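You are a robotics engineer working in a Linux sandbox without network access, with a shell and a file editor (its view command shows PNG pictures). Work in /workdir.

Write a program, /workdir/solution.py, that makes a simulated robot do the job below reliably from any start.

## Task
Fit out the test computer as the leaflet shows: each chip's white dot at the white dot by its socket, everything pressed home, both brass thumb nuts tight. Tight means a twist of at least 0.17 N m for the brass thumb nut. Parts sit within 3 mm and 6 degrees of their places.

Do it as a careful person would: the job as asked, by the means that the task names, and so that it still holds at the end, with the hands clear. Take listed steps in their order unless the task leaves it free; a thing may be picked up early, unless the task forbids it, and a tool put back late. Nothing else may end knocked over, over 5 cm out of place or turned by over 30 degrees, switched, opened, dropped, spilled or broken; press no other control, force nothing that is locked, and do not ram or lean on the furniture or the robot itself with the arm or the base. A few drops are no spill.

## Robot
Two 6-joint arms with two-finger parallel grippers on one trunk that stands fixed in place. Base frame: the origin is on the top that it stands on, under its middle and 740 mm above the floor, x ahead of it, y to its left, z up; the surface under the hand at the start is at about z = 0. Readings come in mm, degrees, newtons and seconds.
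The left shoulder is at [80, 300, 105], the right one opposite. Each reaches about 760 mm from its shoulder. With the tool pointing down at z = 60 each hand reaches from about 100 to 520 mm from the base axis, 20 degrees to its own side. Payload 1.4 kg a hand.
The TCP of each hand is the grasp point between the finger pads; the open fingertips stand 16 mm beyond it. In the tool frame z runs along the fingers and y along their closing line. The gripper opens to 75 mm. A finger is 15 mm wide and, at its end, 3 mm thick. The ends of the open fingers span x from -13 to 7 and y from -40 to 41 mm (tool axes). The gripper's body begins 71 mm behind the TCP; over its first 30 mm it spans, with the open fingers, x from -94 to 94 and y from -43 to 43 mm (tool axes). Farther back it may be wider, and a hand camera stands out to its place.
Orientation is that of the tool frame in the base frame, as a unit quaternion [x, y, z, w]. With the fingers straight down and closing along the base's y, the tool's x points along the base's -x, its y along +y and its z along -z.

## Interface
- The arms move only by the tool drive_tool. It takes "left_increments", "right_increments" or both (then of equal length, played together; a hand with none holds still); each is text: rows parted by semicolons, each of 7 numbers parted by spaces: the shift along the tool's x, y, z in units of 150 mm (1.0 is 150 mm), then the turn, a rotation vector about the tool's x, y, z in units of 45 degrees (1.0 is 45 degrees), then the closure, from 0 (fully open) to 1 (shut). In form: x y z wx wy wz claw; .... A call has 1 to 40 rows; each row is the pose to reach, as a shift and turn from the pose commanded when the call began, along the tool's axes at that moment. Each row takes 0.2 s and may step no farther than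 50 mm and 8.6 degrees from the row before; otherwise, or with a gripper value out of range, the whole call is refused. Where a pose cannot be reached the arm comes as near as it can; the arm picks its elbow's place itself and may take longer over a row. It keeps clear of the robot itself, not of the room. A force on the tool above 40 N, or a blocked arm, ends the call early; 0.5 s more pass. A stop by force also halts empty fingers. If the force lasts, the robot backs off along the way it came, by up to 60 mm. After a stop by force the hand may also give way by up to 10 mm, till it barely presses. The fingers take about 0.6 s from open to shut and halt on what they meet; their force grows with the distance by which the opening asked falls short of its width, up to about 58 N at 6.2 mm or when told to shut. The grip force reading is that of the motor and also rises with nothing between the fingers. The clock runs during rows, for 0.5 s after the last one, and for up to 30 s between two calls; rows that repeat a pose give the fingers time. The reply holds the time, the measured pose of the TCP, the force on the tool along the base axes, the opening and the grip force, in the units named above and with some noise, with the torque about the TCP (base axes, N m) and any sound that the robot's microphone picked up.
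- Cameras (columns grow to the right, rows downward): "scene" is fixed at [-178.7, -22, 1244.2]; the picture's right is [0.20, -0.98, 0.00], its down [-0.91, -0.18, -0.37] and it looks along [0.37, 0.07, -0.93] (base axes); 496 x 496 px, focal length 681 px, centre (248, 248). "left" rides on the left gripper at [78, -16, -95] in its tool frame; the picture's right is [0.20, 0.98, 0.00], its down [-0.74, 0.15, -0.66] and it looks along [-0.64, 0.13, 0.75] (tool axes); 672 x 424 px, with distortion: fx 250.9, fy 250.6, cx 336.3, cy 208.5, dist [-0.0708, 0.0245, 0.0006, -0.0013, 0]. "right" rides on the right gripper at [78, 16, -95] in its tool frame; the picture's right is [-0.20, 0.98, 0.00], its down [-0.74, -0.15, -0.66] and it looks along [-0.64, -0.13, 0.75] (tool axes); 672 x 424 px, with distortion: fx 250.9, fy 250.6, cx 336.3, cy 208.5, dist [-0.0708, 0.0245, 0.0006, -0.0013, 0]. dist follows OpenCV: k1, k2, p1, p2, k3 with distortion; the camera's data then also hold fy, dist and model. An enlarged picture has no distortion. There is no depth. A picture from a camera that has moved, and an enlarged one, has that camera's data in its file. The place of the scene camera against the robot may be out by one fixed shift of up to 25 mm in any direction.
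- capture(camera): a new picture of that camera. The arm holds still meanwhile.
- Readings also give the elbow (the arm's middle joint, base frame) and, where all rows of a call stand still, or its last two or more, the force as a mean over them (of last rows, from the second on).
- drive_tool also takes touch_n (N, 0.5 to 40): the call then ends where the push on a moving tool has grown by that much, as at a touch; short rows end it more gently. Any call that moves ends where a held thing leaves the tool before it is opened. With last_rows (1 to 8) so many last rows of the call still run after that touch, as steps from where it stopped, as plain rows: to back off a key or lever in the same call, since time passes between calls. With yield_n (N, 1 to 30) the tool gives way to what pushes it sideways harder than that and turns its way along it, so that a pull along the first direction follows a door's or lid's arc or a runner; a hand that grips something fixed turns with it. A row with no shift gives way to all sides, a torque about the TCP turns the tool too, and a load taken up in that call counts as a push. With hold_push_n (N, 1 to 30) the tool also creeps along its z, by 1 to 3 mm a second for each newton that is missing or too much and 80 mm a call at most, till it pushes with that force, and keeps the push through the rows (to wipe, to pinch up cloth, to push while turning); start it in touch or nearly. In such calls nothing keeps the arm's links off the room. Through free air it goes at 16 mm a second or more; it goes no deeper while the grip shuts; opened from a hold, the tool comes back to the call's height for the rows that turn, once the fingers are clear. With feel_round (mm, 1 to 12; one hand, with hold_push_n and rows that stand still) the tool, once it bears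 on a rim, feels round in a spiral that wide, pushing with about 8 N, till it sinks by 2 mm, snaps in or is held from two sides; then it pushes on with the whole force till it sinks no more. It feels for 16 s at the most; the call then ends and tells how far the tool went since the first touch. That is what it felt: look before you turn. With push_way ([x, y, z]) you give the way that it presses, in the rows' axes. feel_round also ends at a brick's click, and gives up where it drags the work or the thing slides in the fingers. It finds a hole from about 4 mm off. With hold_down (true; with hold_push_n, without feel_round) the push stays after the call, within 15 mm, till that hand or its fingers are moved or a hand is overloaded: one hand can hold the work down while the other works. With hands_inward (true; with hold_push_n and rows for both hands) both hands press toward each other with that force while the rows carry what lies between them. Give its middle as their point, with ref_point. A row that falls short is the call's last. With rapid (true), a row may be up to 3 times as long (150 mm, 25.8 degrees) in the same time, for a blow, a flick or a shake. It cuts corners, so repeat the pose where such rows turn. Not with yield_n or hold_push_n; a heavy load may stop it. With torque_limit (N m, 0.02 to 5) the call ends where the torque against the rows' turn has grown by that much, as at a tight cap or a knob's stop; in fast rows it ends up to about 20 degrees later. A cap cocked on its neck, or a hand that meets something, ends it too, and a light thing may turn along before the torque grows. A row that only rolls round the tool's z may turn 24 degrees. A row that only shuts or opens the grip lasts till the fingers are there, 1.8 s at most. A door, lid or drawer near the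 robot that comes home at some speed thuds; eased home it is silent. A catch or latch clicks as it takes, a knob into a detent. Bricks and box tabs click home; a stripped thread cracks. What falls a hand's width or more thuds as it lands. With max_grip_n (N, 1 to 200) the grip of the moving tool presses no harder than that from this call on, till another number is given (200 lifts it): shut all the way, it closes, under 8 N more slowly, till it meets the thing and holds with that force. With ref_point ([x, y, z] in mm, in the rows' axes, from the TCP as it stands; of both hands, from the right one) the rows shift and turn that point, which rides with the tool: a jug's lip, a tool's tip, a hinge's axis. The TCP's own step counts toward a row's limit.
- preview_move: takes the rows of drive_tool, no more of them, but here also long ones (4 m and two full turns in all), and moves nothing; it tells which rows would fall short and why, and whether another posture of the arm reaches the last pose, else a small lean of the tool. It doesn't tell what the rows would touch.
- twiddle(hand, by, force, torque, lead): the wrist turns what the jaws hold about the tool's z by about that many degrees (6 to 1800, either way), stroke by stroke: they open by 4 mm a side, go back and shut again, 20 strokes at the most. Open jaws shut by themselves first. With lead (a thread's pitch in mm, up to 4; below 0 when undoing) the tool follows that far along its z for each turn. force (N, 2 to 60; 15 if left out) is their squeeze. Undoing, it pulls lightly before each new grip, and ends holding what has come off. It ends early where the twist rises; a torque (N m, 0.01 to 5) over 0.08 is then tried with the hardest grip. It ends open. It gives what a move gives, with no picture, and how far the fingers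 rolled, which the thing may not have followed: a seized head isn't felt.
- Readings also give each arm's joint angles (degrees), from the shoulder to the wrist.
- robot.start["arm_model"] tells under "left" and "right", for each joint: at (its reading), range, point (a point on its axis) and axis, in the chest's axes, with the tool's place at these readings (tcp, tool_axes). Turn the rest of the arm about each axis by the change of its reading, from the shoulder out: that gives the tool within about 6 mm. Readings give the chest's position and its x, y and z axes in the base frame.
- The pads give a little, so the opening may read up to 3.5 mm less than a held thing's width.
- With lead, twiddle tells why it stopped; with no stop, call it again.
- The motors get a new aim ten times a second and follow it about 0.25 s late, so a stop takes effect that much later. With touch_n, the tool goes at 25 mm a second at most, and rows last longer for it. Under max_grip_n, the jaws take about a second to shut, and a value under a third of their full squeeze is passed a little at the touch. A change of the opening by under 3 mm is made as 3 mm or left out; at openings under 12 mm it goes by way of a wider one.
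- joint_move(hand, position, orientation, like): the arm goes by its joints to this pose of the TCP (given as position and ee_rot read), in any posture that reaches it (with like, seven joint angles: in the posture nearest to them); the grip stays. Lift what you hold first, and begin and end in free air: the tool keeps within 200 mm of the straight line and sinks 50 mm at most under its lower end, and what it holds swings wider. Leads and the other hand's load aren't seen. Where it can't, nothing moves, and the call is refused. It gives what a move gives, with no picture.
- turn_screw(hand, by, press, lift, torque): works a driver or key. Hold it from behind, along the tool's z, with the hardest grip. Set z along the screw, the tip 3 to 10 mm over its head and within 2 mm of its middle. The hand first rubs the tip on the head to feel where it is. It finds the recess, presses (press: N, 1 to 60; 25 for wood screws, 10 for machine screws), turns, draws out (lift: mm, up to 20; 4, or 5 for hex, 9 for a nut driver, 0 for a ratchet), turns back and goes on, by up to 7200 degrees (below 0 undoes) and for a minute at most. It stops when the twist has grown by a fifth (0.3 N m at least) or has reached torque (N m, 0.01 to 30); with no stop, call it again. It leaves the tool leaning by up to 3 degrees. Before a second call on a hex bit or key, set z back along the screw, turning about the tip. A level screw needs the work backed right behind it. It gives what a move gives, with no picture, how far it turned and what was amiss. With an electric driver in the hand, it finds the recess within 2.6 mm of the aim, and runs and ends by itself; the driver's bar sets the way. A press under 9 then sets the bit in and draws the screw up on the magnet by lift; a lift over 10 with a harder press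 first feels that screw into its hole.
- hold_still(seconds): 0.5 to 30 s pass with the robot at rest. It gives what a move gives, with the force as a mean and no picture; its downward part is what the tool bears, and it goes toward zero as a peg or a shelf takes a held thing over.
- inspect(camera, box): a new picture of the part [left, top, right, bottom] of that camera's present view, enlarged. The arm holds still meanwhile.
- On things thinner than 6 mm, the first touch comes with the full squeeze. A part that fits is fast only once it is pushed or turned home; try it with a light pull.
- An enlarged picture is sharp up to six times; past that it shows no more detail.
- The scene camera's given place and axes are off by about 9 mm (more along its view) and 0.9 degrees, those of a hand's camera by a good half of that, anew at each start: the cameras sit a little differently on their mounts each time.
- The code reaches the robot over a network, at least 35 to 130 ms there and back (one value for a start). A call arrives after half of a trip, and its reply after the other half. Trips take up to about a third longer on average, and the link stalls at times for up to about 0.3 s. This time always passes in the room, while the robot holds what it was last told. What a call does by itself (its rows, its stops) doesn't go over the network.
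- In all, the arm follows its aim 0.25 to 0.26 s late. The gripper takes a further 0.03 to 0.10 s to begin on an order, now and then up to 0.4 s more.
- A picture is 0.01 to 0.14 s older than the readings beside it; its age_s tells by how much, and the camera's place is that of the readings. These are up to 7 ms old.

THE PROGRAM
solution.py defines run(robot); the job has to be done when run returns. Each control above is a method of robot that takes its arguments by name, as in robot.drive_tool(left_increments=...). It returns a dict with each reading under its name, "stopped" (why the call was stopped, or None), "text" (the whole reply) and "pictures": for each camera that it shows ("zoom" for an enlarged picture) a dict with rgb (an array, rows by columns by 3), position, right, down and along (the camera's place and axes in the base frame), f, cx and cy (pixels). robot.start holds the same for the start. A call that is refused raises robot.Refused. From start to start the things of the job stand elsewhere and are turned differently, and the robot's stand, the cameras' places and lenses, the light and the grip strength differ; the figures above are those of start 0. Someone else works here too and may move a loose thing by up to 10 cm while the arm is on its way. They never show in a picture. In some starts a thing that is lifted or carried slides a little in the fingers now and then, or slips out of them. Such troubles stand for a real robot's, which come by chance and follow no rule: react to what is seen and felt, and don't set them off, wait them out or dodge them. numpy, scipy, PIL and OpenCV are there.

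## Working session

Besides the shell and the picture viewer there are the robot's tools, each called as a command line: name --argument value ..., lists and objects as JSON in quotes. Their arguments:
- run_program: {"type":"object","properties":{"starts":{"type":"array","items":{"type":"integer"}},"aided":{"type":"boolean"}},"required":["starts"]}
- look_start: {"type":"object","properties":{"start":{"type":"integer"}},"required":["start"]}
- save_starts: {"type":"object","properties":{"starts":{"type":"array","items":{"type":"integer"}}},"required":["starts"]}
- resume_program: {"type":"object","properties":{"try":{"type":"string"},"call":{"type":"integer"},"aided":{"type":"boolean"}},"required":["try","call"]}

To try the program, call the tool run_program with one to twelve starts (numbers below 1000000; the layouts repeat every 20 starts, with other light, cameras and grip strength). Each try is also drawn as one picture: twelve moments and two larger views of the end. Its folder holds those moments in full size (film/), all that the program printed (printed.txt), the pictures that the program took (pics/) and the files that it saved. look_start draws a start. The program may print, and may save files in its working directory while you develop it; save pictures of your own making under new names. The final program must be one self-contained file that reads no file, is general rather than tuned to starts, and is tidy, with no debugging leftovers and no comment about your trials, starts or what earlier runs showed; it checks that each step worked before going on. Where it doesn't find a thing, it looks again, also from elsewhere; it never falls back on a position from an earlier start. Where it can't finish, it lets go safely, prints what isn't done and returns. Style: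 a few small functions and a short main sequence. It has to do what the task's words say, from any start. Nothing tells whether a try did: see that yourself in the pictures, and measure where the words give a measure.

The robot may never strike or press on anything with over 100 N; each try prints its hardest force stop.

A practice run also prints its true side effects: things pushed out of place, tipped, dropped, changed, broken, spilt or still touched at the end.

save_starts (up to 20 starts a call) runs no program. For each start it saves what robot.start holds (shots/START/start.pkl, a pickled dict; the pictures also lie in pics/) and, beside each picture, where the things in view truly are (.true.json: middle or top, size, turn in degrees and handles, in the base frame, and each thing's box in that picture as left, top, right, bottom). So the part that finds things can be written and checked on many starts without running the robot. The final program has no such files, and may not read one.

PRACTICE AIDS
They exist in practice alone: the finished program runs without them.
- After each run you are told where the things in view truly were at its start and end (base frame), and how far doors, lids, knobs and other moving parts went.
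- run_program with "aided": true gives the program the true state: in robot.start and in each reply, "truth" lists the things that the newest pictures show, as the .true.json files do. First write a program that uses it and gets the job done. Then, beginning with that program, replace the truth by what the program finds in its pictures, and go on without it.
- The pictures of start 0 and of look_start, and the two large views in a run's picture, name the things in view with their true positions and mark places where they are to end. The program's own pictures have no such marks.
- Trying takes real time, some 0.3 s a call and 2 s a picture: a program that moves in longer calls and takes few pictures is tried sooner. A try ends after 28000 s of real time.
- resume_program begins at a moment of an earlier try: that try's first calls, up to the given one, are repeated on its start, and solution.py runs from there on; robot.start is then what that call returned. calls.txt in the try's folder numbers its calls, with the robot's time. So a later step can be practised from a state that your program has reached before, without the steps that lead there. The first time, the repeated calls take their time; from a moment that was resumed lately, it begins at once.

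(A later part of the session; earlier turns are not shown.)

```bash
cd /workdir; cat src/h_handle.py
```

```text
# ---------------------------------------------------------------- picking and carrying

MOST_SWING = 60


def grip_at(x, y, bite, turn, tilt):
    """The tool's pose with its pads over this point and the lowest corner of the fingertips at this height."""
    tool = flat(0, 0, 0, turn) @ pose(turn=(0, 180 + tilt, 0))
    pad, tips = carry(tool, (1 - 4.5 * np.clip(tilt / 25, -1, 1), 0, 16)), carry(tool, [(7, 0, 16), (-5, 0, 16)])
    return flat(x - pad[0], y - pad[1], bite - tips[:, 2].min()) @ tool


@functools.cache
def grips(kind, by_ends):
    """Tool poses, in the part's frame, that take it from above by its sides or by its ends; and a cost for each."""
    tools, costs = [], []
    spots = [kind.middle] if by_ends else [(offset, kind.middle[1]) for offset in kind.offsets]
    tilts, bites = (0, -10, 10, -15, 15, -20, 20, 24, 27, -30, 30, -38, -46), (kind.bite, (kind.bite + kind.height) / 2)
    for turn, tilt, (x, y), bite in itertools.product((0, 180), tilts, spots, bites[:1] if kind is LYING_FUSE else bites):
        tools.append(grip_at(x, y, bite, turn + 90 * by_ends, tilt))
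        costs.append(abs(tilt) / (5 if kind is LYING_FUSE else 10) + abs(x - spots[0][0]) / 8 + 6 * (bite > kind.bite))
    return np.array(tools), np.array(costs)


def lean(in_fuse):
    """The angle from a fuse's axis to the tool's, about their closing line."""
    return np.degrees(np.arctan2(in_fuse[..., 0, 2], -in_fuse[..., 2, 2]))


def swung(in_fuse, angle):
    """The tool's pose in a fuse's frame once the fuse has been swung between the pads by this angle."""
    return FUSE_HEAD @ pose(turn=(0, angle, 0)) @ inv(FUSE_HEAD) @ in_fuse


def swingable(in_fuse):
    """Whether a grip has the head of a fuse well between the pads, so that it can be swung about it."""
    x, _, z = (inv(in_fuse) @ FUSE_HEAD)[:, :3, 3].T
    return (abs(x - 1) < 2.6) & (z < 14.8) & (abs(lean(in_fuse)) < 92)


def hurdle(arm, tools, relief, opening):
    """For each row of tool poses: a cost for nearing things or the arm's limits; infinite where one of them can't be taken,
    or the first one can't be come at from above."""
    joints = arm.inverse(tools)
    slack = arm.slack(joints).min(1)
    cost = np.where(slack > 2, 8 / np.maximum(slack, 2) + np.maximum(60 - joints[:, :, 2].min(1), 0) / 10, np.inf)
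    for column in joints.transpose(1, 0, 2):
        rows = np.flatnonzero(np.isfinite(cost))
        if len(rows):
            depth = intrusion(arm, column[rows], relief, opening)
            cost[rows] += np.where(depth > 3, np.inf, 2 * depth) + np.maximum(6 - elbow_room(arm, column[rows], opening) / 3, 0) ** 2
    rows = np.flatnonzero(np.isfinite(cost))
    if len(rows):
        cost[rows[intrusion(arm, above(arm, joints[rows, 0], 65), relief, opening, wide=True) > 2]] = np.inf
    return cost


@dataclass
class Move:
    """A part's pose, as turned to suit the grip, and the pose to which that arm can carry it; the tool's pose on each."""
    cost: float
    arm: Arm
    part: Part
    width: float
    start: np.ndarray
    grip: np.ndarray
    goal: np.ndarray
    hold: np.ndarray
    direct: bool = False


def descent(arm, tools):
    return np.stack([lifted(arm, tools, height) for height in (0, 12, 24)], -3)


def takings(arm, relief, part, skew):
    """Tool poses that take a part with the pads at this skew to its sides, its width between them, and the cost of each
    with the part either way round. The pads turn it till its sides or its ends lie against them."""
    by_ends, middle = skew > 45, flat(*part.kind.middle)
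    takes = middle @ flat(0, 0, 0, skew - 90 * by_ends) @ inv(middle) @ grips(part.kind, by_ends)[0]
    width = abs(flat(0, 0, 0, skew)[:2, 1]) @ (part.kind.length, part.kind.width)
    costs = np.array([hurdle(arm, descent(arm, part.pose @ flat(0, 0, 0, turn) @ takes), relief, width + 10) for turn in part.kind.turns])
    return takes, width, costs + (3 * by_ends + abs(skew - 90 * by_ends) / 5 if width < OPENING - 15 else np.inf)


def wipe(cell, arm, relief, in_fuse, angle):
    """Where a held fuse can be swung by this angle, or by as much of it as will go at once: the cost,
    the pose of the fuse against a post, its way from there, and the tool's pose on it."""
    angle = np.clip(angle, -MOST_SWING, MOST_SWING)
    side, reach, hold = np.sign(angle), FUSE_HEAD[2, 3] * abs(np.sin(np.radians(angle))), swung(in_fuse, angle)
    way = np.array([flat(side * away, 0, height) for away, height in ((reach + 8, -12), (reach + 4, -21), (0, 0), (12, 10))])
    walls = np.array([cell.board.pose @ flat(*post, 56, yaw) @ flat(side * 6.9, 0) for post in POSTS for yaw in range(30, 360, 60)])
    costs = hurdle(arm, walls[:, None] @ way @ hold, relief, FUSE.width)
    return costs.min(), walls[costs.argmin()], way, hold


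def awkward(cell, part):
    """A cost for taking a part where that has failed before, or a fuse that lies aslant."""
    return 8 * sum(norm(miss - part.pose[:3, 3]) < 12 for miss in cell.misses) + 15 * (part.kind is LYING_FUSE and part.pose[2, 2] < 0.98)


def plan(cell, arm, relief, part, goal, kind=None, skew=0):
    """The best way for this arm to carry a part to a goal: a seat for that kind, else a place on the table."""
    (takes, width, taking), (puts, costs) = takings(arm, relief, part, skew), grips(part.kind, skew > 45)
    way = [flat(0, 0, height) for height in ((0, kind.depth + 3, kind.depth + 14) if kind else (0, 12, 24))]
    way += [flat(0, 0, kind.depth, -turn) for turn in (50, 100) if kind is NUT]
    way += [pose(turn=(0, tilt, 0)) for tilt in (-5, 5) if kind is FUSE and not skew]
    if kind is FUSE and part.kind is LYING_FUSE:
        rows, tilts = np.transpose(list(itertools.product(np.flatnonzero(swingable(inv(LIE) @ takes)), range(-30, 31, 10))))
        takes, taking, swings = takes[rows], taking[:, rows], lean(inv(LIE) @ takes[rows]) - tilts
        puts = np.array([swung(inv(LIE) @ take, swing) for take, swing in zip(takes, swings)])
        costs = np.where(abs(swings) < 110, costs[rows] + abs(swings) / 40 + abs(tilts) / 8, np.inf)
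    goals = [goal @ flat(0, 0, 0, turn) for turn in (kind or part.kind).turns]
    putting = np.array([hurdle(arm, end @ np.array(way) @ puts[:, None], relief, width + 6) for end in goals])
    total = costs + taking.min(0) + 2 * putting.min(0) + awkward(cell, part) + 3 * cell.setbacks * cell.chance.random(len(costs))
    for row in np.argsort(total)[:np.isfinite(total).sum()] if kind is FUSE and part.kind is LYING_FUSE else ():
        if row == total.argmin():
            total[row] += wipe(cell, arm, relief, inv(LIE) @ takes[row], swings[row])[0] / 4
    best = total.argmin()
    start = part.pose @ flat(0, 0, 0, part.kind.turns[taking[:, best].argmin()])
    return Move(total[best], arm, part, width, start, takes[best], goals[putting[:, best].argmin()], puts[best], kind is not None)


def cheapest(moves):
    return min(moves, key=lambda move: move.cost)


def free_places(cell, *arms):
    """Places on the table with room round them, those that suit these arms best first."""
    points = carry(cell.board.pose, AREA)
    points = points[(cell.relief().intrusion(points[:, None], 3) < MARGINS[3] + 1) & (points[:, 0] > 100)]
    stretch = np.max([abs(abs(points[:, 0] + 1j * points[:, 1] - arm.foot) - 340) for arm in arms], 0)
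    return points[np.argsort(stretch)]


def resting_on(tool, point):
    """The tool's pose, shifted so that its shut fingertips rest on this point."""
    tips = carry(tool, list(itertools.product((7, -5), (-2.6, 2.6), (16,))))
    return pose(point - tips[tips[:, 2] < tips[:, 2].min() + 1].mean(0)) @ tool


def drags(cell, relief, part):
    """Moves that draw a loose part into the open under the shut fingertips, in a way that does not tip it."""
    kind, body, moves = part.kind, carry(part.pose, part.kind.skin), []
    top = carry(part.pose, (*kind.middle, kind.height - 0.5))
    tilts = np.array(list(itertools.product(range(0, 360, 15), (-20, 0, 20), (-38, -20, 0, 15, 30))))
    tools = np.array([resting_on(flat(0, 0, 0, yaw) @ pose(turn=(bank, 0, 0)) @ pose(turn=(0, 180 + tilt, 0)), top) for yaw, bank, tilt in tilts])
    starts = [hurdle(arm, descent(arm, tools), relief, 0) + abs(tilts[:, 1:]).sum(1) / 15 for arm in cell.arms]
    for bearing, length in itertools.product(range(0, 360, 20), (35, 70)):
        shift = flat(0, 0, 0, bearing)[:3, 0] * length
        rubs = relief.intrusion(body + np.linspace(0, shift, 15)[:, None] + (0, 0, 1), 0)
        if rubs.max() > rubs[0] or any(2.2 * kind.height * abs(shift @ part.pose[:3, :2]) / length > (kind.length, kind.width)):
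            continue
        goal = flat(*(part.pose[:2, 3] + shift[:2]), 0, heading(part.pose[:, 0]))
        after = min(takings(arm, relief, Part(kind, goal), 0)[2].min() for arm in cell.arms) + relief.intrusion(carry(goal, kind.skin), 2) / 4
        for arm, start in zip(cell.arms, starts):
            rows = np.argsort(start)[:30]
            costs = start[rows] + hurdle(arm, np.array([pose(shift * k / 3) for k in (1, 2, 3)]) @ tools[rows, None], relief, 0) / 2
            grip = inv(part.pose) @ tools[rows[costs.argmin()]]
            moves.append(Move(3 + costs.min() + min(after, 16) / 2, arm, part, 0, part.pose, grip, pose(shift) @ part.pose, grip))
    return moves


def relays(cell, relief, part, kind, seat):
    """Moves that take a part to a place on the table from which it can get to its seat."""
    lifts = [(takings(arm, relief, part, skew)[2].min(), skew, arm)
             for arm in cell.arms for skew in ((0,) if kind is NUT else (0, -15, 15, -28, 28, -38, 38, 90, 75, 105, 60, 120))]
    lifts.sort(key=lambda lift: lift[0])
    moves = drags(cell, relief, part) if part.holder is None and lifts[0][0] + awkward(cell, part) > 8 else []
    for cost, skew, first in lifts[:4]:
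        for second in cell.arms if np.isfinite(cost) else []:
            for place in free_places(cell, first, second)[:6]:
                options = [plan(cell, first, relief, part, flat(*place, yaw), None, skew) for yaw in range(0, 360 // len(part.kind.turns), 30)]
                for there in options:
                    if np.isfinite(there.cost):
                        there.cost += plan(cell, second, relief, Part(part.kind, there.goal), seat, kind).cost
                if np.isfinite(cheapest(options).cost):
                    return moves + options
    return moves


def choose(cell, kind, seat):
    """The move that brings a part of this kind to its seat, or else nearer to it."""
    parts = [part for part in cell.parts if fitted_as(part) is kind and not part.home]
    reliefs = {part: cell.relief(part) for part in [part for part in parts if within(part, Thing(kind.shape, seat), 2).any()] or parts}
    moves = [plan(cell, arm, relief, part, seat, kind, 90 * (part.kind is FUSE)) for arm in cell.arms for part, relief in reliefs.items()]
    if moves and cheapest(moves).cost > 14 and kind not in (MEMORY, *CARDS):
        moves += [move for part, relief in reliefs.items() for move in relays(cell, relief, part, kind, seat)]
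    if not moves:
        raise Trouble(f"no {kind.name} is in sight")
    if cheapest(moves).cost == np.inf:
        raise Lost(parts[cell.setbacks % len(parts)])
    return cheapest(moves)


def sight(cell, arm, anchor, points, doubt=(2, 2, 2, 0.6, 0.6, 0.6), least=0.45):
    """Looks at these points and learns from the anchor, a thing that stands still, where the tool truly is."""
    if arm.held:
        arm.held.pose = arm.tool @ arm.held.in_hand
        points = [*points, *corners_of(arm.held, 4)]
    picture = arm.look(points)
    body = [anchor] + [part for part in cell.parts if part.home and anchor is cell.board]
    found = fit(picture, body, arm.hand(picture) + cell.things(*body), doubt, flat(*np.mean(points, 0)), 8, 0.65 if anchor is cell.board else 0.85)
    if found.score < least:
        raise Lost(anchor)
    arm.drift, picture.pose = inv(found.motion) @ arm.drift, inv(found.motion) @ picture.pose
    return picture


def support(cell, part):
    """The holder or the board that a part rests in, else the part itself."""
    return part.holder or (cell.board if within(part, cell.board, 0).all() else part)


def see_part(cell, arm, part, doubt):
    anchor = support(cell, part)
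    if anchor is part:
        return sight(cell, arm, part, corners_of(part, 2.5 * doubt), (doubt, doubt, 2, 0.6, 0.6, doubt), 0.4)
    picture = sight(cell, arm, anchor, corners_of(part, 15 + 15 * doubt), (doubt, doubt, 2, 0.6, 0.6, doubt / 2))
    if anchor.shape is RACK:
        part.pose = flat(*part.pose[:3, 3], heading(part.pose[:, 0]))    # held upright, it does not bind in its slot
        return
    play = PLAY[TRAY][1:] if anchor.shape is TRAY else (doubt / 2, 0.3, 1, 1, 2)
    found = fit(picture, [part], arm.hand(picture) + cell.things(part), (doubt, *play), tries=6)
    if found.score < 0.58:
        raise Lost(part)
    part.pose = found.motion @ part.pose


def between_pads(kind, in_hand):
    """The pose in the hand once the pads have centred and squared the part."""
    axis, squared, centre = in_hand[:3, abs(in_hand[1, :2]).argmax()], np.eye(4), (*kind.middle, kind.bite)
    squared[:3, :3] = Rotation.align_vectors([(0, np.sign(axis[1]), 0)], [axis])[0].as_matrix() @ in_hand[:3, :3]
    squared[:3, 3] = carry(in_hand, centre) * (1, 0, 1) - carry(squared, centre)
    return squared


def see_held(cell, arm, picture):
    """The pose of the held part by this picture, allowing for a slide in the fingers."""
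    part = arm.held
    part.pose = arm.tool @ part.in_hand
    others, pads = arm.hand(picture) + cell.things(part), arm.tool @ flat(0, 0, 12)
    firm = fit(picture, [part], others, (0.3, 0.7, 0.3, 1, 0.3, 1), pads, 4)
    if part.kind in (FUSE, MEMORY, *CARDS):
        slid = fit(picture, [part], others, (0.7, 0.4, 4, 2.5, 1, 1), flat(*pads[:3, 3], heading(pads[:, 1])), 10, 0.9)
    else:
        slid = fit(picture, [part], others, (2, 0.7, 2.5, 1, 5, 1), pads, 10, 0.9)
    if slid.score > firm.score + 0.15:
        log("SLID", firm.score, slid.score)
        part.in_hand, firm = inv(arm.tool) @ slid.motion @ part.pose, slid
    part.pose = firm.motion @ part.pose


def show_held(cell, arm, doubt=5):
    """Holds the part up to the other hand's camera, face on, to see how it sits between the fingers."""
    part, viewer, mirror = arm.held, cell.other(arm), (np.sign(arm.foot.imag), 1, 1, 1, 1, 1)
    cell.travel(arm, SHOWING * mirror + cell.chance.uniform(-3, 3, 6))
    part.pose, fingers, pads = arm.tool @ part.in_hand, arm.fingers(arm.tool), arm.tool @ flat(0, 0, 12)
    picture = viewer.glance(WATCHING * mirror, np.r_[corners_of(part, 12), carry(arm.tool, [(-60, 0, -55), (20, 0, -55)])])
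    others = [Thing(PALM_SHAPE, arm.tool)] + viewer.hand(picture) + cell.things(part)
    picture.pose = inv(fit(picture, [part] + fingers, others, (3, 3, 3, 0.7, 0.7, 0.7), pads, 10, 0.6).motion) @ picture.pose
    held = fit(picture, [part], fingers + others, (3, 0.1, 3, 0.1, doubt, 0.1), pads, 2 * doubt, 0.9)
    hand = fit(picture, fingers, [Thing(part.shape, held.motion @ part.pose)] + others, (2, 0.1, 2, 0.1, 1, 0.1), pads, 10, 0.9)
    log("SHOWN", held.score, hand.score, gap(inv(pads) @ part.pose, inv(hand.motion @ pads) @ held.motion @ part.pose))
    if min(held.score, hand.score) > 0.4:
        part.in_hand = inv(hand.motion @ arm.tool) @ held.motion @ part.pose


def approach(cell, move, opening):
    """Brings the hand by sight to just above its grip on the part. Tells the way up from there."""
    arm, part, grip = move.arm, move.part, move.grip
    part.pose = move.start
    cell.take_up(arm)
    arm.grip(opening)
    cell.travel(arm, above(arm, arm.inverse(part.pose @ grip), 60))
    see_part(cell, arm, part, 5)
    arm.drift = cell.shift(support(cell, part), inv(arm.drift)) @ arm.drift
    way = descent(arm, part.pose @ grip)
    rise = (way[1] - way[0])[:3, 3] / 12
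    arm.settle(way[1], tries=1)
    with contextlib.suppress(Lost):
        see_part(cell, arm, part, 1)
    arm.settle(pose(5 * rise) @ part.pose @ grip, within=0.8)
    return rise


def drag(cell, move):
    arm, shift = move.arm, (move.goal - move.start)[:3, 3]
    rise = approach(cell, move, 0)
    tools = [pose(shift * share) @ move.part.pose @ move.grip for share in np.linspace(0, 1, 15)]
    arm.slide(-6 * rise, 2)
    arm.follow(tools, 4)
    log("dragged", gap(tools[-1], arm.tool), arm.force, truth(move.part.kind.name.split()[-1]))
    back_off(arm, 40)
    look_for(cell, move.part, move.goal[:3, 3])


def stays(cell, arm, holder):
    """Whether a holder has stayed on the table as a part was lifted out of it."""
    picture, arm.held.pose = arm.look(corners_of(holder)), arm.tool @ arm.held.in_hand
    found = fit(picture, [holder], arm.hand(picture) + cell.things(holder), (2, 2, 2, 0.6, 0.6, 1), tries=4)
    return found.score > (0.35 if holder is cell.board else 0.5) and (found.motion @ holder.pose)[2, 3] < 8


def touch_down(cell, arm, part, grip, rise):
    """Lets the fingertips down onto the table, which tells their height, till they stand at their grip on the part."""
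    for _ in range(3):
        arm.slide(-11 * rise, 2)
        height = arm.tip_height(arm.tool)
        if abs(height) > 4:
            raise Trouble(f"the fingers do not get round the {part.kind.name}")
        arm.drift = raised(arm.drift, -height)
        sight(cell, arm, part, corners_of(part, 4), (1.5, 1.5, 0.15, 0.3, 0.3, 1), 0.35)
        log("touched", height, gap(np.eye(4), inv(arm.tool) @ part.pose @ grip), arm.force)
        if abs((inv(arm.tool) @ part.pose @ grip)[0, 3]) < (1.3 if part.kind is LYING_FUSE else 2.5):
            return
        arm.slide(11 * rise)
        arm.settle(pose(5 * rise) @ part.pose @ grip, within=0.8)
    raise Trouble(f"the fingers can't be set beside the {part.kind.name}")


def pick(cell, move):
    arm, part, grip = move.arm, move.part, move.grip
    way, relief = descent(arm, move.start @ grip)[None], cell.relief(part)
    cell.misses.append(move.start[:3, 3])
    rise = approach(cell, move, move.width + next((play - 4 for play in (32, 24) if hurdle(arm, way, relief, move.width + play)[0] < 2), 10))
    if arm.tip_height(part.pose @ grip) < 1 and part.pose[2, 2] > 0.995:
        touch_down(cell, arm, part, grip, rise)
    else:
        arm.slide(-5.5 * rise, 2)
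        with contextlib.suppress(Lost):
            see_part(cell, arm, part, 1)
    if norm(gap(arm.tool, part.pose @ grip)[:3]) > 6:
        raise Trouble(f"the fingers do not get round the {part.kind.name}")
    arm.grip(0, 50)
    log("gripped", gap(between_pads(part.kind, inv(arm.tool) @ part.pose), inv(grip)), arm.width)
    if not 0.15 * move.width < arm.width < move.width + 3:
        raise Lost(part)
    cell.misses.pop()
    lift(cell, arm, part, rise)


def lift(cell, arm, part, rise):
    """Lifts the gripped part. Where its holder comes along, both are put back."""
    arm.held, arm.held_width, holder = part, arm.width, part.holder
    part.arm, part.in_hand, part.holder, part.placed = arm, between_pads(part.kind, inv(arm.tool) @ part.pose), None, False
    arm.slide(26 * rise)
    if holder and not stays(cell, arm, holder):
        arm.slide(-28 * rise, 2)
        if holder is cell.board:
            arm.press(part.kind.push, part.in_hand[:3, 3])
        let_go(arm)
        part.holder, part.placed = holder, holder is cell.board
        raise Lost(holder)
    part.place = None


def let_go(arm):
    part, arm.held = arm.held, None
    part.pose = arm.tool @ part.in_hand
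    arm.grip(arm.width + 12)


def put_down(cell, arm, place):
    part = arm.held
    cell.travel(arm, arm.inverse(raised(place, 14) @ inv(part.in_hand)))
    arm.settle(raised(place, 7) @ inv(part.in_hand), tries=1)
    arm.slide((0, 0, -12), 2)
    let_go(arm)
    part.pose = place
    back_off(arm, 40)
```

```bash
cd /workdir; cat src/i_seat.py src/j_main.py
```

```text
# ---------------------------------------------------------------- seating

NUDGES = [(0, 0), (0, 0), (0.9, 0), (-0.9, 0), (1.8, 0), (-1.8, 0), (0, 0.6), (0, -0.6)]


def see_board(cell, arm, seat):
    """An enlarged picture of a seat; where the board does not show well in it, a wider one."""
    def around(span):
        return carry(seat, list(itertools.product((-span, span), (10 - span, span - 10), (0, PCB - seat[2, 3]))))

    with contextlib.suppress(Lost):
        return sight(cell, arm, cell.board, around(40))
    expected = arm.drift @ seat
    sight(cell, arm, cell.board, around(120), (12, 12, 3, 1, 1, 4))
    if norm(gap(expected, arm.drift @ seat) * (1, 1, 0, 0, 0, 3)) > 7:
        raise Lost(cell.board)
    return sight(cell, arm, cell.board, around(40), least=0.3)


def swing_fuse(cell, arm, angle):
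    """Swings the held fuse between the pads: held lightly, it is wiped up along a post."""
    cost, wall, way, hold = wipe(cell, arm, cell.relief(), inv(arm.held.in_hand), angle)
    if cost == np.inf:
        raise Trouble("there is no room to stand the fuse up")
    cell.travel(arm, arm.inverse(wall @ way[0] @ hold))
    see_board(cell, arm, wall)
    arm.settle(wall @ way[1] @ hold, within=1)
    arm.grip(0, 3)
    side, reach, aways = np.sign(angle), abs(way[1, 0, 3]) - 4, []
    for push in range(6, 45, 3):
        arm.follow([wall @ flat(side * (reach - push), 0, min(push - 24, 8)) @ hold])
        aways.append(side * (inv(wall) @ arm.tool @ inv(hold))[0, 3])
        log("wipe", push, (inv(wall) @ arm.tool @ inv(hold))[:3, 3], arm.force, arm.reply[arm.side + "_grasp_force"], arm.width, [t for t in truth("fuse") if t[1][0] > 30])
        if aways[-1] < 0.5 or sum(away < 2.5 for away in aways) > 2:
            break
    arm.grip(0, 50)
    arm.held.in_hand = inv(hold)
    arm.follow([wall @ way[3] @ hold])


def stand_up(cell, arm, seat, tilt):
    """Turns a fuse that was picked up lying till it can go into its seat, at best from fingers with this tilt."""
    part, way = arm.held, np.array([[raised(seat, height) for height in (0, 9, 20)]])
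    part.kind, part.in_hand = FUSE, part.in_hand @ LIE
    for attempt in range(5):
        show_held(cell, arm, 25 if attempt else 5)
        angle = lean(inv(part.in_hand))
        log("stood", angle - tilt, tilt, [t for t in truth("fuse") if t[1][0] > 30])
        if abs(angle - tilt) < 6 + 2 * attempt or (abs(angle) < 33 and hurdle(arm, way @ inv(part.in_hand), cell.relief(), FUSE.width + 6) < 4):
            return
        swing_fuse(cell, arm, angle - tilt)
    raise Trouble("the fuse can't be stood up")


def hover(cell, arm, seat):
    if arm.held.kind not in (*CHIPS, SINK):
        show_held(cell, arm)
    cell.travel(arm, arm.inverse(raised(seat, arm.held.kind.depth + 14) @ inv(arm.held.in_hand)))


def line_up(cell, arm, goal):
    """Brings the held part to this pose by sight."""
    part = arm.held
    for within in (0.7, 0.7, 0.8, 0.9, 1.1, 1.5, 2.5):
        see_held(cell, arm, see_board(cell, arm, goal))
        feet = corners_of(part)[::2]
        miss = carry(goal @ inv(part.pose), feet) - feet
        log("miss", gap(part.pose, goal), "in hand", gap(arm.tool @ part.in_hand, part.pose))
        if norm(miss * (1, 1, 0.25), axis=1).max() < within:
            return
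        arm.settle(goal @ inv(part.pose) @ arm.tool, carry(inv(arm.tool), feet), 0.55, 4)
    raise Trouble(f"the {part.kind.name} can't be lined up")


def proud(part, seat):
    """How far the higher end of a part stands out of its seat."""
    ends = part.shape.bounds[0, :, :1] * (1, 0, 0)
    return carry(inv(seat) @ part.pose, ends)[:, 2].max()


def push_in(cell, arm, seat, force):
    """Lets the held part down and pushes. Tells whether it went in: it then sinks under the push, and is seen to be down."""
    part, kind = arm.held, arm.held.kind
    arm.slide((0, 0, -proud(part, seat) - 2), 2)
    landed = arm.tool[2, 3]
    arm.press(force, part.in_hand[:3, 3])
    if kind.depth < 3:
        return True
    if landed - arm.tool[2, 3] > 1.5:
        arm.press(kind.push + 6, part.in_hand[:3, 3])
    sunk = landed - arm.tool[2, 3]
    see_held(cell, arm, see_board(cell, arm, seat))
    log("pushed", force, proud(part, seat), sunk, gap(seat, part.pose), arm.force)
    return proud(part, seat) < kind.home + 1.5 and (sunk > 0.45 * kind.depth or kind is BAR)


def insert(cell, arm, seat):
    """Puts the held part into its seat. Where it lands on the rim, it is tried a little beside, and a little harder."""
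    kind = arm.held.kind
    for attempt, nudge in enumerate(NUDGES):
        hover(cell, arm, seat)
        line_up(cell, arm, pose(arm.tool[:3, :2] @ nudge) @ raised(seat, kind.depth + 4.5))
        if push_in(cell, arm, seat, kind.push + 4 * (attempt > 0)):
            return
        arm.slide((0, 0, kind.depth + 8))
    raise Trouble(f"the {kind.name} does not go in")


def start_nut(cell, arm, seat):
    """Sets the held nut on its stud and gives it a first turn, till it stays there under a light pull."""
    nut, yaws = arm.held, np.arange(0, -91, -7.5)
    for nudge in (0, 0, 1.5, -1.5, 3, -3):
        hover(cell, arm, seat)
        line_up(cell, arm, seat @ flat(nudge, 0, NUT.depth + 4.5))
        tools = np.array([seat @ flat(nudge, 0, NUT.depth - 1, yaw) @ inv(nut.pose) @ arm.tool for yaw in yaws])
        arm.slide((0, 0, NUT.depth - 1 - proud(nut, seat)), 2)
        arm.follow(tools, 4)
        log("turned", gap(tools[-1], arm.tool), arm.force, truth("nut"))
        arm.follow(raised(tools[-1:], 11))
        see_held(cell, arm, see_board(cell, arm, seat))
        log("pushed", -4, proud(nut, seat), gap(seat, nut.pose), truth("nut"))
        if proud(nut, seat) < NUT.depth + 1:
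            arm.follow(tools[-1:])
            return
        arm.follow(raised(tools[::-1], 11))
    raise Trouble("the thumb nut does not take")


def press_top(cell, arm, part, seat, force):
    """Presses on the middle of a part with the shut fingertips."""
    top = np.array([0, 0, part.kind.height + 5])
    tool = resting_on(inv(part.in_hand), top)
    arm.grip(0, 30)
    if norm(gap(arm.tool, seat @ tool)[:3]) > 45:
        cell.travel(arm, arm.inverse(raised(seat @ tool, 20)))
        see_board(cell, arm, seat)
    arm.settle(seat @ tool, tries=2)
    arm.slide((0, 0, -9), 2)
    arm.press(force, carry(inv(tool), top))
    arm.slide((0, 0, 30))


def seated_pose(views, part, seat):
    """The pose that suits these views of a part at its seat best, and its score."""
    near, far = (fit_views(views, [Thing(part.shape, seat)], doubt, seat, tries, 0.9)
                 for doubt, tries in (((0.3,) * 6, 2), ((1.2, 1.2, 2, 2, 2, 2.5), 12)))
    found = near if near.score + 0.04 > far.score else far
    return found.motion @ seat, found.score


def astray(part, seat):
    """How far a corner of a part is off its seat, sideways."""
    return norm((corners_of(part) - corners_of(Thing(part.shape, seat)))[:, :2], axis=1).max()


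def is_home(cell, arm, part, seat):
    """Whether a part is home in its seat, as seen from two places together, and from more where that is in doubt."""
    views = []
    for count in range(1, 6):
        picture = see_board(cell, arm, seat)
        views.append((picture, arm.hand(picture) + cell.things(part)))
        if count > 1:
            part.pose, score = seated_pose(views, part, seat)
            log("seen at seat", score, proud(part, seat), astray(part, seat), gap(seat, part.pose))
            home = max(proud(part, seat), astray(part, seat) - 1) < part.kind.home
            if score > (0.65 - 0.06 * count if home else 1.35 - 0.2 * count):
                part.pose = seat if home else part.pose
                return home
        cell.look_elsewhere(arm, carry(seat, (0, 0, part.kind.height / 2)), seat[:3, count % 2])
    raise Lost(part)


def press_home(cell, part, seat):
    """Presses a part that has a flat top once more, and sees that it is home. One that is not is left to be taken out again."""
    for force in (28, 32) if part.kind in (*CHIPS, SINK) else (0,):
        if force:
            press_top(cell, part.arm, part, seat, force)
        if is_home(cell, part.arm, part, seat):
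            return
        if astray(part, seat) > 2:
            break
    part.placed = False
    raise Trouble(f"the {part.kind.name} is not home")


def tighten(arm, tools, idle):
    """Turns through these poses with the full grip, a little at a time. Tells whether the twist has risen enough."""
    arm.grip(0)
    twists = []
    for first in range(0, len(tools) - 2, 2):
        arm.follow(tools[first:first + 3], 1)
        twists.append(arm.twist - idle)
        log("tighten", first, twists[-1] > 0.24, idle, twists[-1], arm.width, arm.reply[arm.side + "_grasp_force"], gap(tools[first + 2], arm.tool), truth("nut"))
        if twists[-1] > 0.24 or sum(twist > 0.15 for twist in twists) > 2:
            return arm.width > 0.8 * NUT.width
    return False


def strokes(cell, nut, seat):
    """The arm that turns a nut on its stud best, and the tool's poses on the seated nut through one clockwise stroke."""
    relief, options = cell.relief(nut), []
    for arm, tilt in itertools.product(cell.arms, (0, -12, 12, -24, 24)):
        tools = np.array([seat @ grip_at(0, 0, 4, yaw, tilt) for yaw in np.arange(0, -720, -7.5)])
        costs = hurdle(arm, np.stack([tools, raised(tools, 8)], 1), relief, NUT.width + 11)
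        options += [(costs[first:first + size].mean() + 40 / size + abs(tilt) / 8, arm, tools[first:first + size])
                    for first in range(48) for size in (9, 13, 17, 21, 25, 29)]
    cost, arm, tools = min(options, key=lambda option: option[0])
    log("stroke", arm.side, len(tools), cost, turn_of(tools[0]))
    if cost == np.inf:
        raise Trouble("there is no room to turn the thumb nut")
    return arm, tools


def see_nut(cell, arm, nut, seat):
    """How far a nut has yet to go down its stud."""
    picture, nut.pose = see_board(cell, arm, seat), raised(seat, np.clip(proud(nut, seat), 0, NUT.depth - 1.5))
    found = fit(picture, [nut], arm.hand(picture) + cell.things(nut), (0.3, 0.3, 1.5, 0.3, 0.3, 0.1), tries=6)
    if found.score < 0.25:
        raise Lost(nut)
    nut.pose = found.motion @ nut.pose
    log("seen at seat", found.score, proud(nut, seat), 0, gap(seat, nut.pose))
    return max(proud(nut, seat), 0)


def screw_on(cell, nut, seat):
    """Runs a nut that is on its stud down with light strokes, and tightens it till the twist has risen in two grips."""
    (arm, tools), heights, idle, tight = strokes(cell, nut, seat), [], [], 0
    cell.take_up(arm)
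    arm.grip(NUT.width + 11)
    cell.travel(arm, arm.inverse(raised(tools[0], 22)))
    while tight < 2:
        if len(idle) * len(tools) > 550:
            raise Trouble("the thumb nut does not get tight")
        if idle:
            arm.follow(raised(tools[::-1], heights[-1]))
        heights.append(see_nut(cell, arm, nut, seat))
        arm.settle(raised(tools[0], heights[-1]), tries=2)
        if len(idle) < 2 or 0.7 < heights[-1] < heights[-4:][0] - 0.4:
            arm.grip(0, 15)
            arm.follow(raised(tools, heights[-1]), 1)
            log("ran", heights[-1], arm.width, arm.twist, truth("nut"))
        else:
            tight += tighten(arm, raised(tools, heights[-1]), np.median(idle))
        idle.append(arm.twist)
        arm.grip(NUT.width + 11)
    arm.slide((0, 0, 25))


# ---------------------------------------------------------------- the job

def set_up(cell):
    score, cell.board.pose = find_board(cell.scene, [], (300, 100), 450, (10, 10, 0.3, 0.1, 0.1, 4))
    if score < 0.2:
        cell.scene = Picture(cell.robot.capture(camera="scene")["pictures"]["scene"])
        score, cell.board.pose = find_board(cell.scene, [], (300, 100), 450, (10, 10, 0.3, 0.1, 0.1, 4))
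    if cell.board.pose is None:
        raise Trouble("the board is not in sight")
    for arm in cell.arms:
        cell.calibrate(arm)
    cell.take_up(cell.arms[0])
    survey(cell, lambda: not missing(cell), cell.board.pose[:3, 3])


def fetch(cell, kind, place):
    """Gets a part of this kind into the hand that can seat it, and gives it its place, as turned to suit the grip."""
    for _ in range(5):
        move = choose(cell, kind, cell.board.pose @ place)
        log("MOVE", kind.name, move.arm.side, move.direct, "grip" if move.width else "DRAG", move.cost, gap(np.eye(4), move.start), (move.goal - move.start)[:2, 3], "tilt", turn_of(flat(0, 0, 0, 90 - heading(move.grip[:, 1])) @ move.grip @ pose(turn=(0, 180, 0)))[1], move.grip[:3, 3])
        turned = inv(cell.board.pose) @ move.goal
        (pick if move.width else drag)(cell, move)
        if move.direct:
            if move.part.kind is LYING_FUSE:
                stand_up(cell, move.arm, cell.board.pose @ turned, lean(move.hold))
            move.part.place = turned
            return
        if move.width:
            put_down(cell, move.arm, move.goal)
    raise Trouble(f"the {kind.name} can't be brought to its seat")


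def bound_for(part, place):
    return part.place is not None and norm(gap(part.place, place)[:3]) < 1


def put_in(cell, kind, place):
    """Gets a part of this kind into its seat and lets it go. One that is in the hand for this seat is used."""
    if cell.active.held and not bound_for(cell.active.held, place):
        set_aside(cell, cell.active)
    if not cell.active.held:
        fetch(cell, kind, place)
    arm, part = cell.active, cell.active.held
    (start_nut if kind is NUT else insert)(cell, arm, cell.board.pose @ part.place)
    let_go(arm)
    part.holder, part.placed = cell.board, True
    arm.slide((0, 0, 25))
    return part


def go_back(cell, place):
    """Takes the hand back to a part that has been let go at this place, if there is one."""
    for part in cell.parts:
        if part.placed and bound_for(part, place):
            seat = cell.board.pose @ part.place
            cell.take_up(part.arm)
            cell.travel(part.arm, part.arm.inverse(raised(seat, 30) @ inv(part.in_hand)))
            see_board(cell, part.arm, seat)
            return part


def needs_regrip(cell, place):
    """Whether there is no room at this place for a hand that holds a fuse by its sides, and none stands ready to be taken by its faces."""
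    seat, relief = cell.board.pose @ place, cell.relief()
    room = min(plan(cell, arm, relief, Part(FUSE, raised(seat, 20)), seat, FUSE).cost for arm in cell.arms)
    return room > 18 and not any(part.kind is FUSE for part in cell.parts)


def fit_part(cell, kind, place):
    part = go_back(cell, place) or put_in(cell, kind, place)
    seat = cell.board.pose @ part.place
    (screw_on if kind is NUT else press_home)(cell, part, seat)
    part.home, arm = True, cell.active
    if norm(gap(seat, arm.drift @ seat)[:2]) > 5:
        arm.drift = cell.shift(cell.board, inv(arm.drift)) @ arm.drift
    return part


def set_aside(cell, arm):
    """Puts the held part down on the table. One that can't stand there is forgotten."""
    part, relief = arm.held, cell.relief()
    tipped = [pose(turn=(0, tip, 0)) for tip in ((-90, 90, -45, 45, 0) if part.kind is FUSE else (0,))]
    places = np.array([flat(*place, yaw) @ raised(tip, -carry(tip, part.kind.skin)[:, 2].min())
                       for place in free_places(cell, arm)[:20] for yaw in range(0, 360, 30) for tip in tipped])
    costs = hurdle(arm, np.array([raised(places, height) for height in (0, 14)]).swapaxes(0, 1) @ inv(part.in_hand), relief, arm.width + 12)
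    put_down(cell, arm, places[costs.argmin()])
    if part.kind in (FUSE, MEMORY, *CARDS):
        cell.parts.remove(part)


def find_board_again(cell, arm):
    for _ in range(6):
        cell.look_elsewhere(arm, cell.board.pose[:3, 3], (0, 0, 1), (300, 380))
        picture = arm.look(corners_of(cell.board, 120))
        score, place = find_board(picture, arm.hand(picture), cell.board.pose[:2, 3], 220, (4, 4, 2, 0.6, 0.6, 4))
        if score > 0.45:
            cell.shift(cell.board, place @ inv(cell.board.pose))
            return
    raise Trouble("the board is not in sight")


def recover(cell, trouble):
    """Backs off, frees the hand unless it is worth another try, and looks for whatever is no longer where it was."""
    arm, gone = cell.active, getattr(trouble, "thing", None)
    around = arm.tool[:3, 3]
    if not arm.held:
        arm.grip(max(arm.width, 12) + 10)
    back_off(arm, 25)
    if gone is cell.board:
        return find_board_again(cell, arm)
    if arm.held and arm.held.kind in (MEMORY, *CARDS):
        return
    if arm.held:
        set_aside(cell, arm)
    look_for(cell, gone, around)


def do_step(cell, kind, place):
    trouble = None
    for cell.setbacks in range(7):
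        try:
            if trouble:
                recover(cell, trouble)
            if place is FUSE_PLACES[0] and needs_regrip(cell, place):
                fit_part(cell, kind, FUSE_PLACES[1]).home = False
            return fit_part(cell, kind, place)
        except (Trouble, cell.robot.Refused) as caught:
            log("TROUBLE", repr(caught)[:80])
            trouble = caught
    raise Trouble(f"the {kind.name} can't be fitted ({trouble})")


def stand_back(cell):
    arm = cell.active
    with contextlib.suppress(Trouble, cell.robot.Refused):
        if arm.held:
            set_aside(cell, arm)
    with contextlib.suppress(Trouble, cell.robot.Refused):
        arm.grip(max(arm.width, 30))
        cell.park(arm)


def run(robot):
    cell, left = Cell(robot), list(SEATS)
    try:
        set_up(cell)
        while left:
            do_step(cell, *left[0])
            left.pop(0)
        print("Done: every part is home and both thumb nuts are tight.")
    except (Trouble, robot.Refused) as trouble:
        print(f"Stopped: {trouble}. Not fitted: {', '.join(kind.name for kind, _ in left)}.")
    if cell.board.pose is not None:
        stand_back(cell)
```

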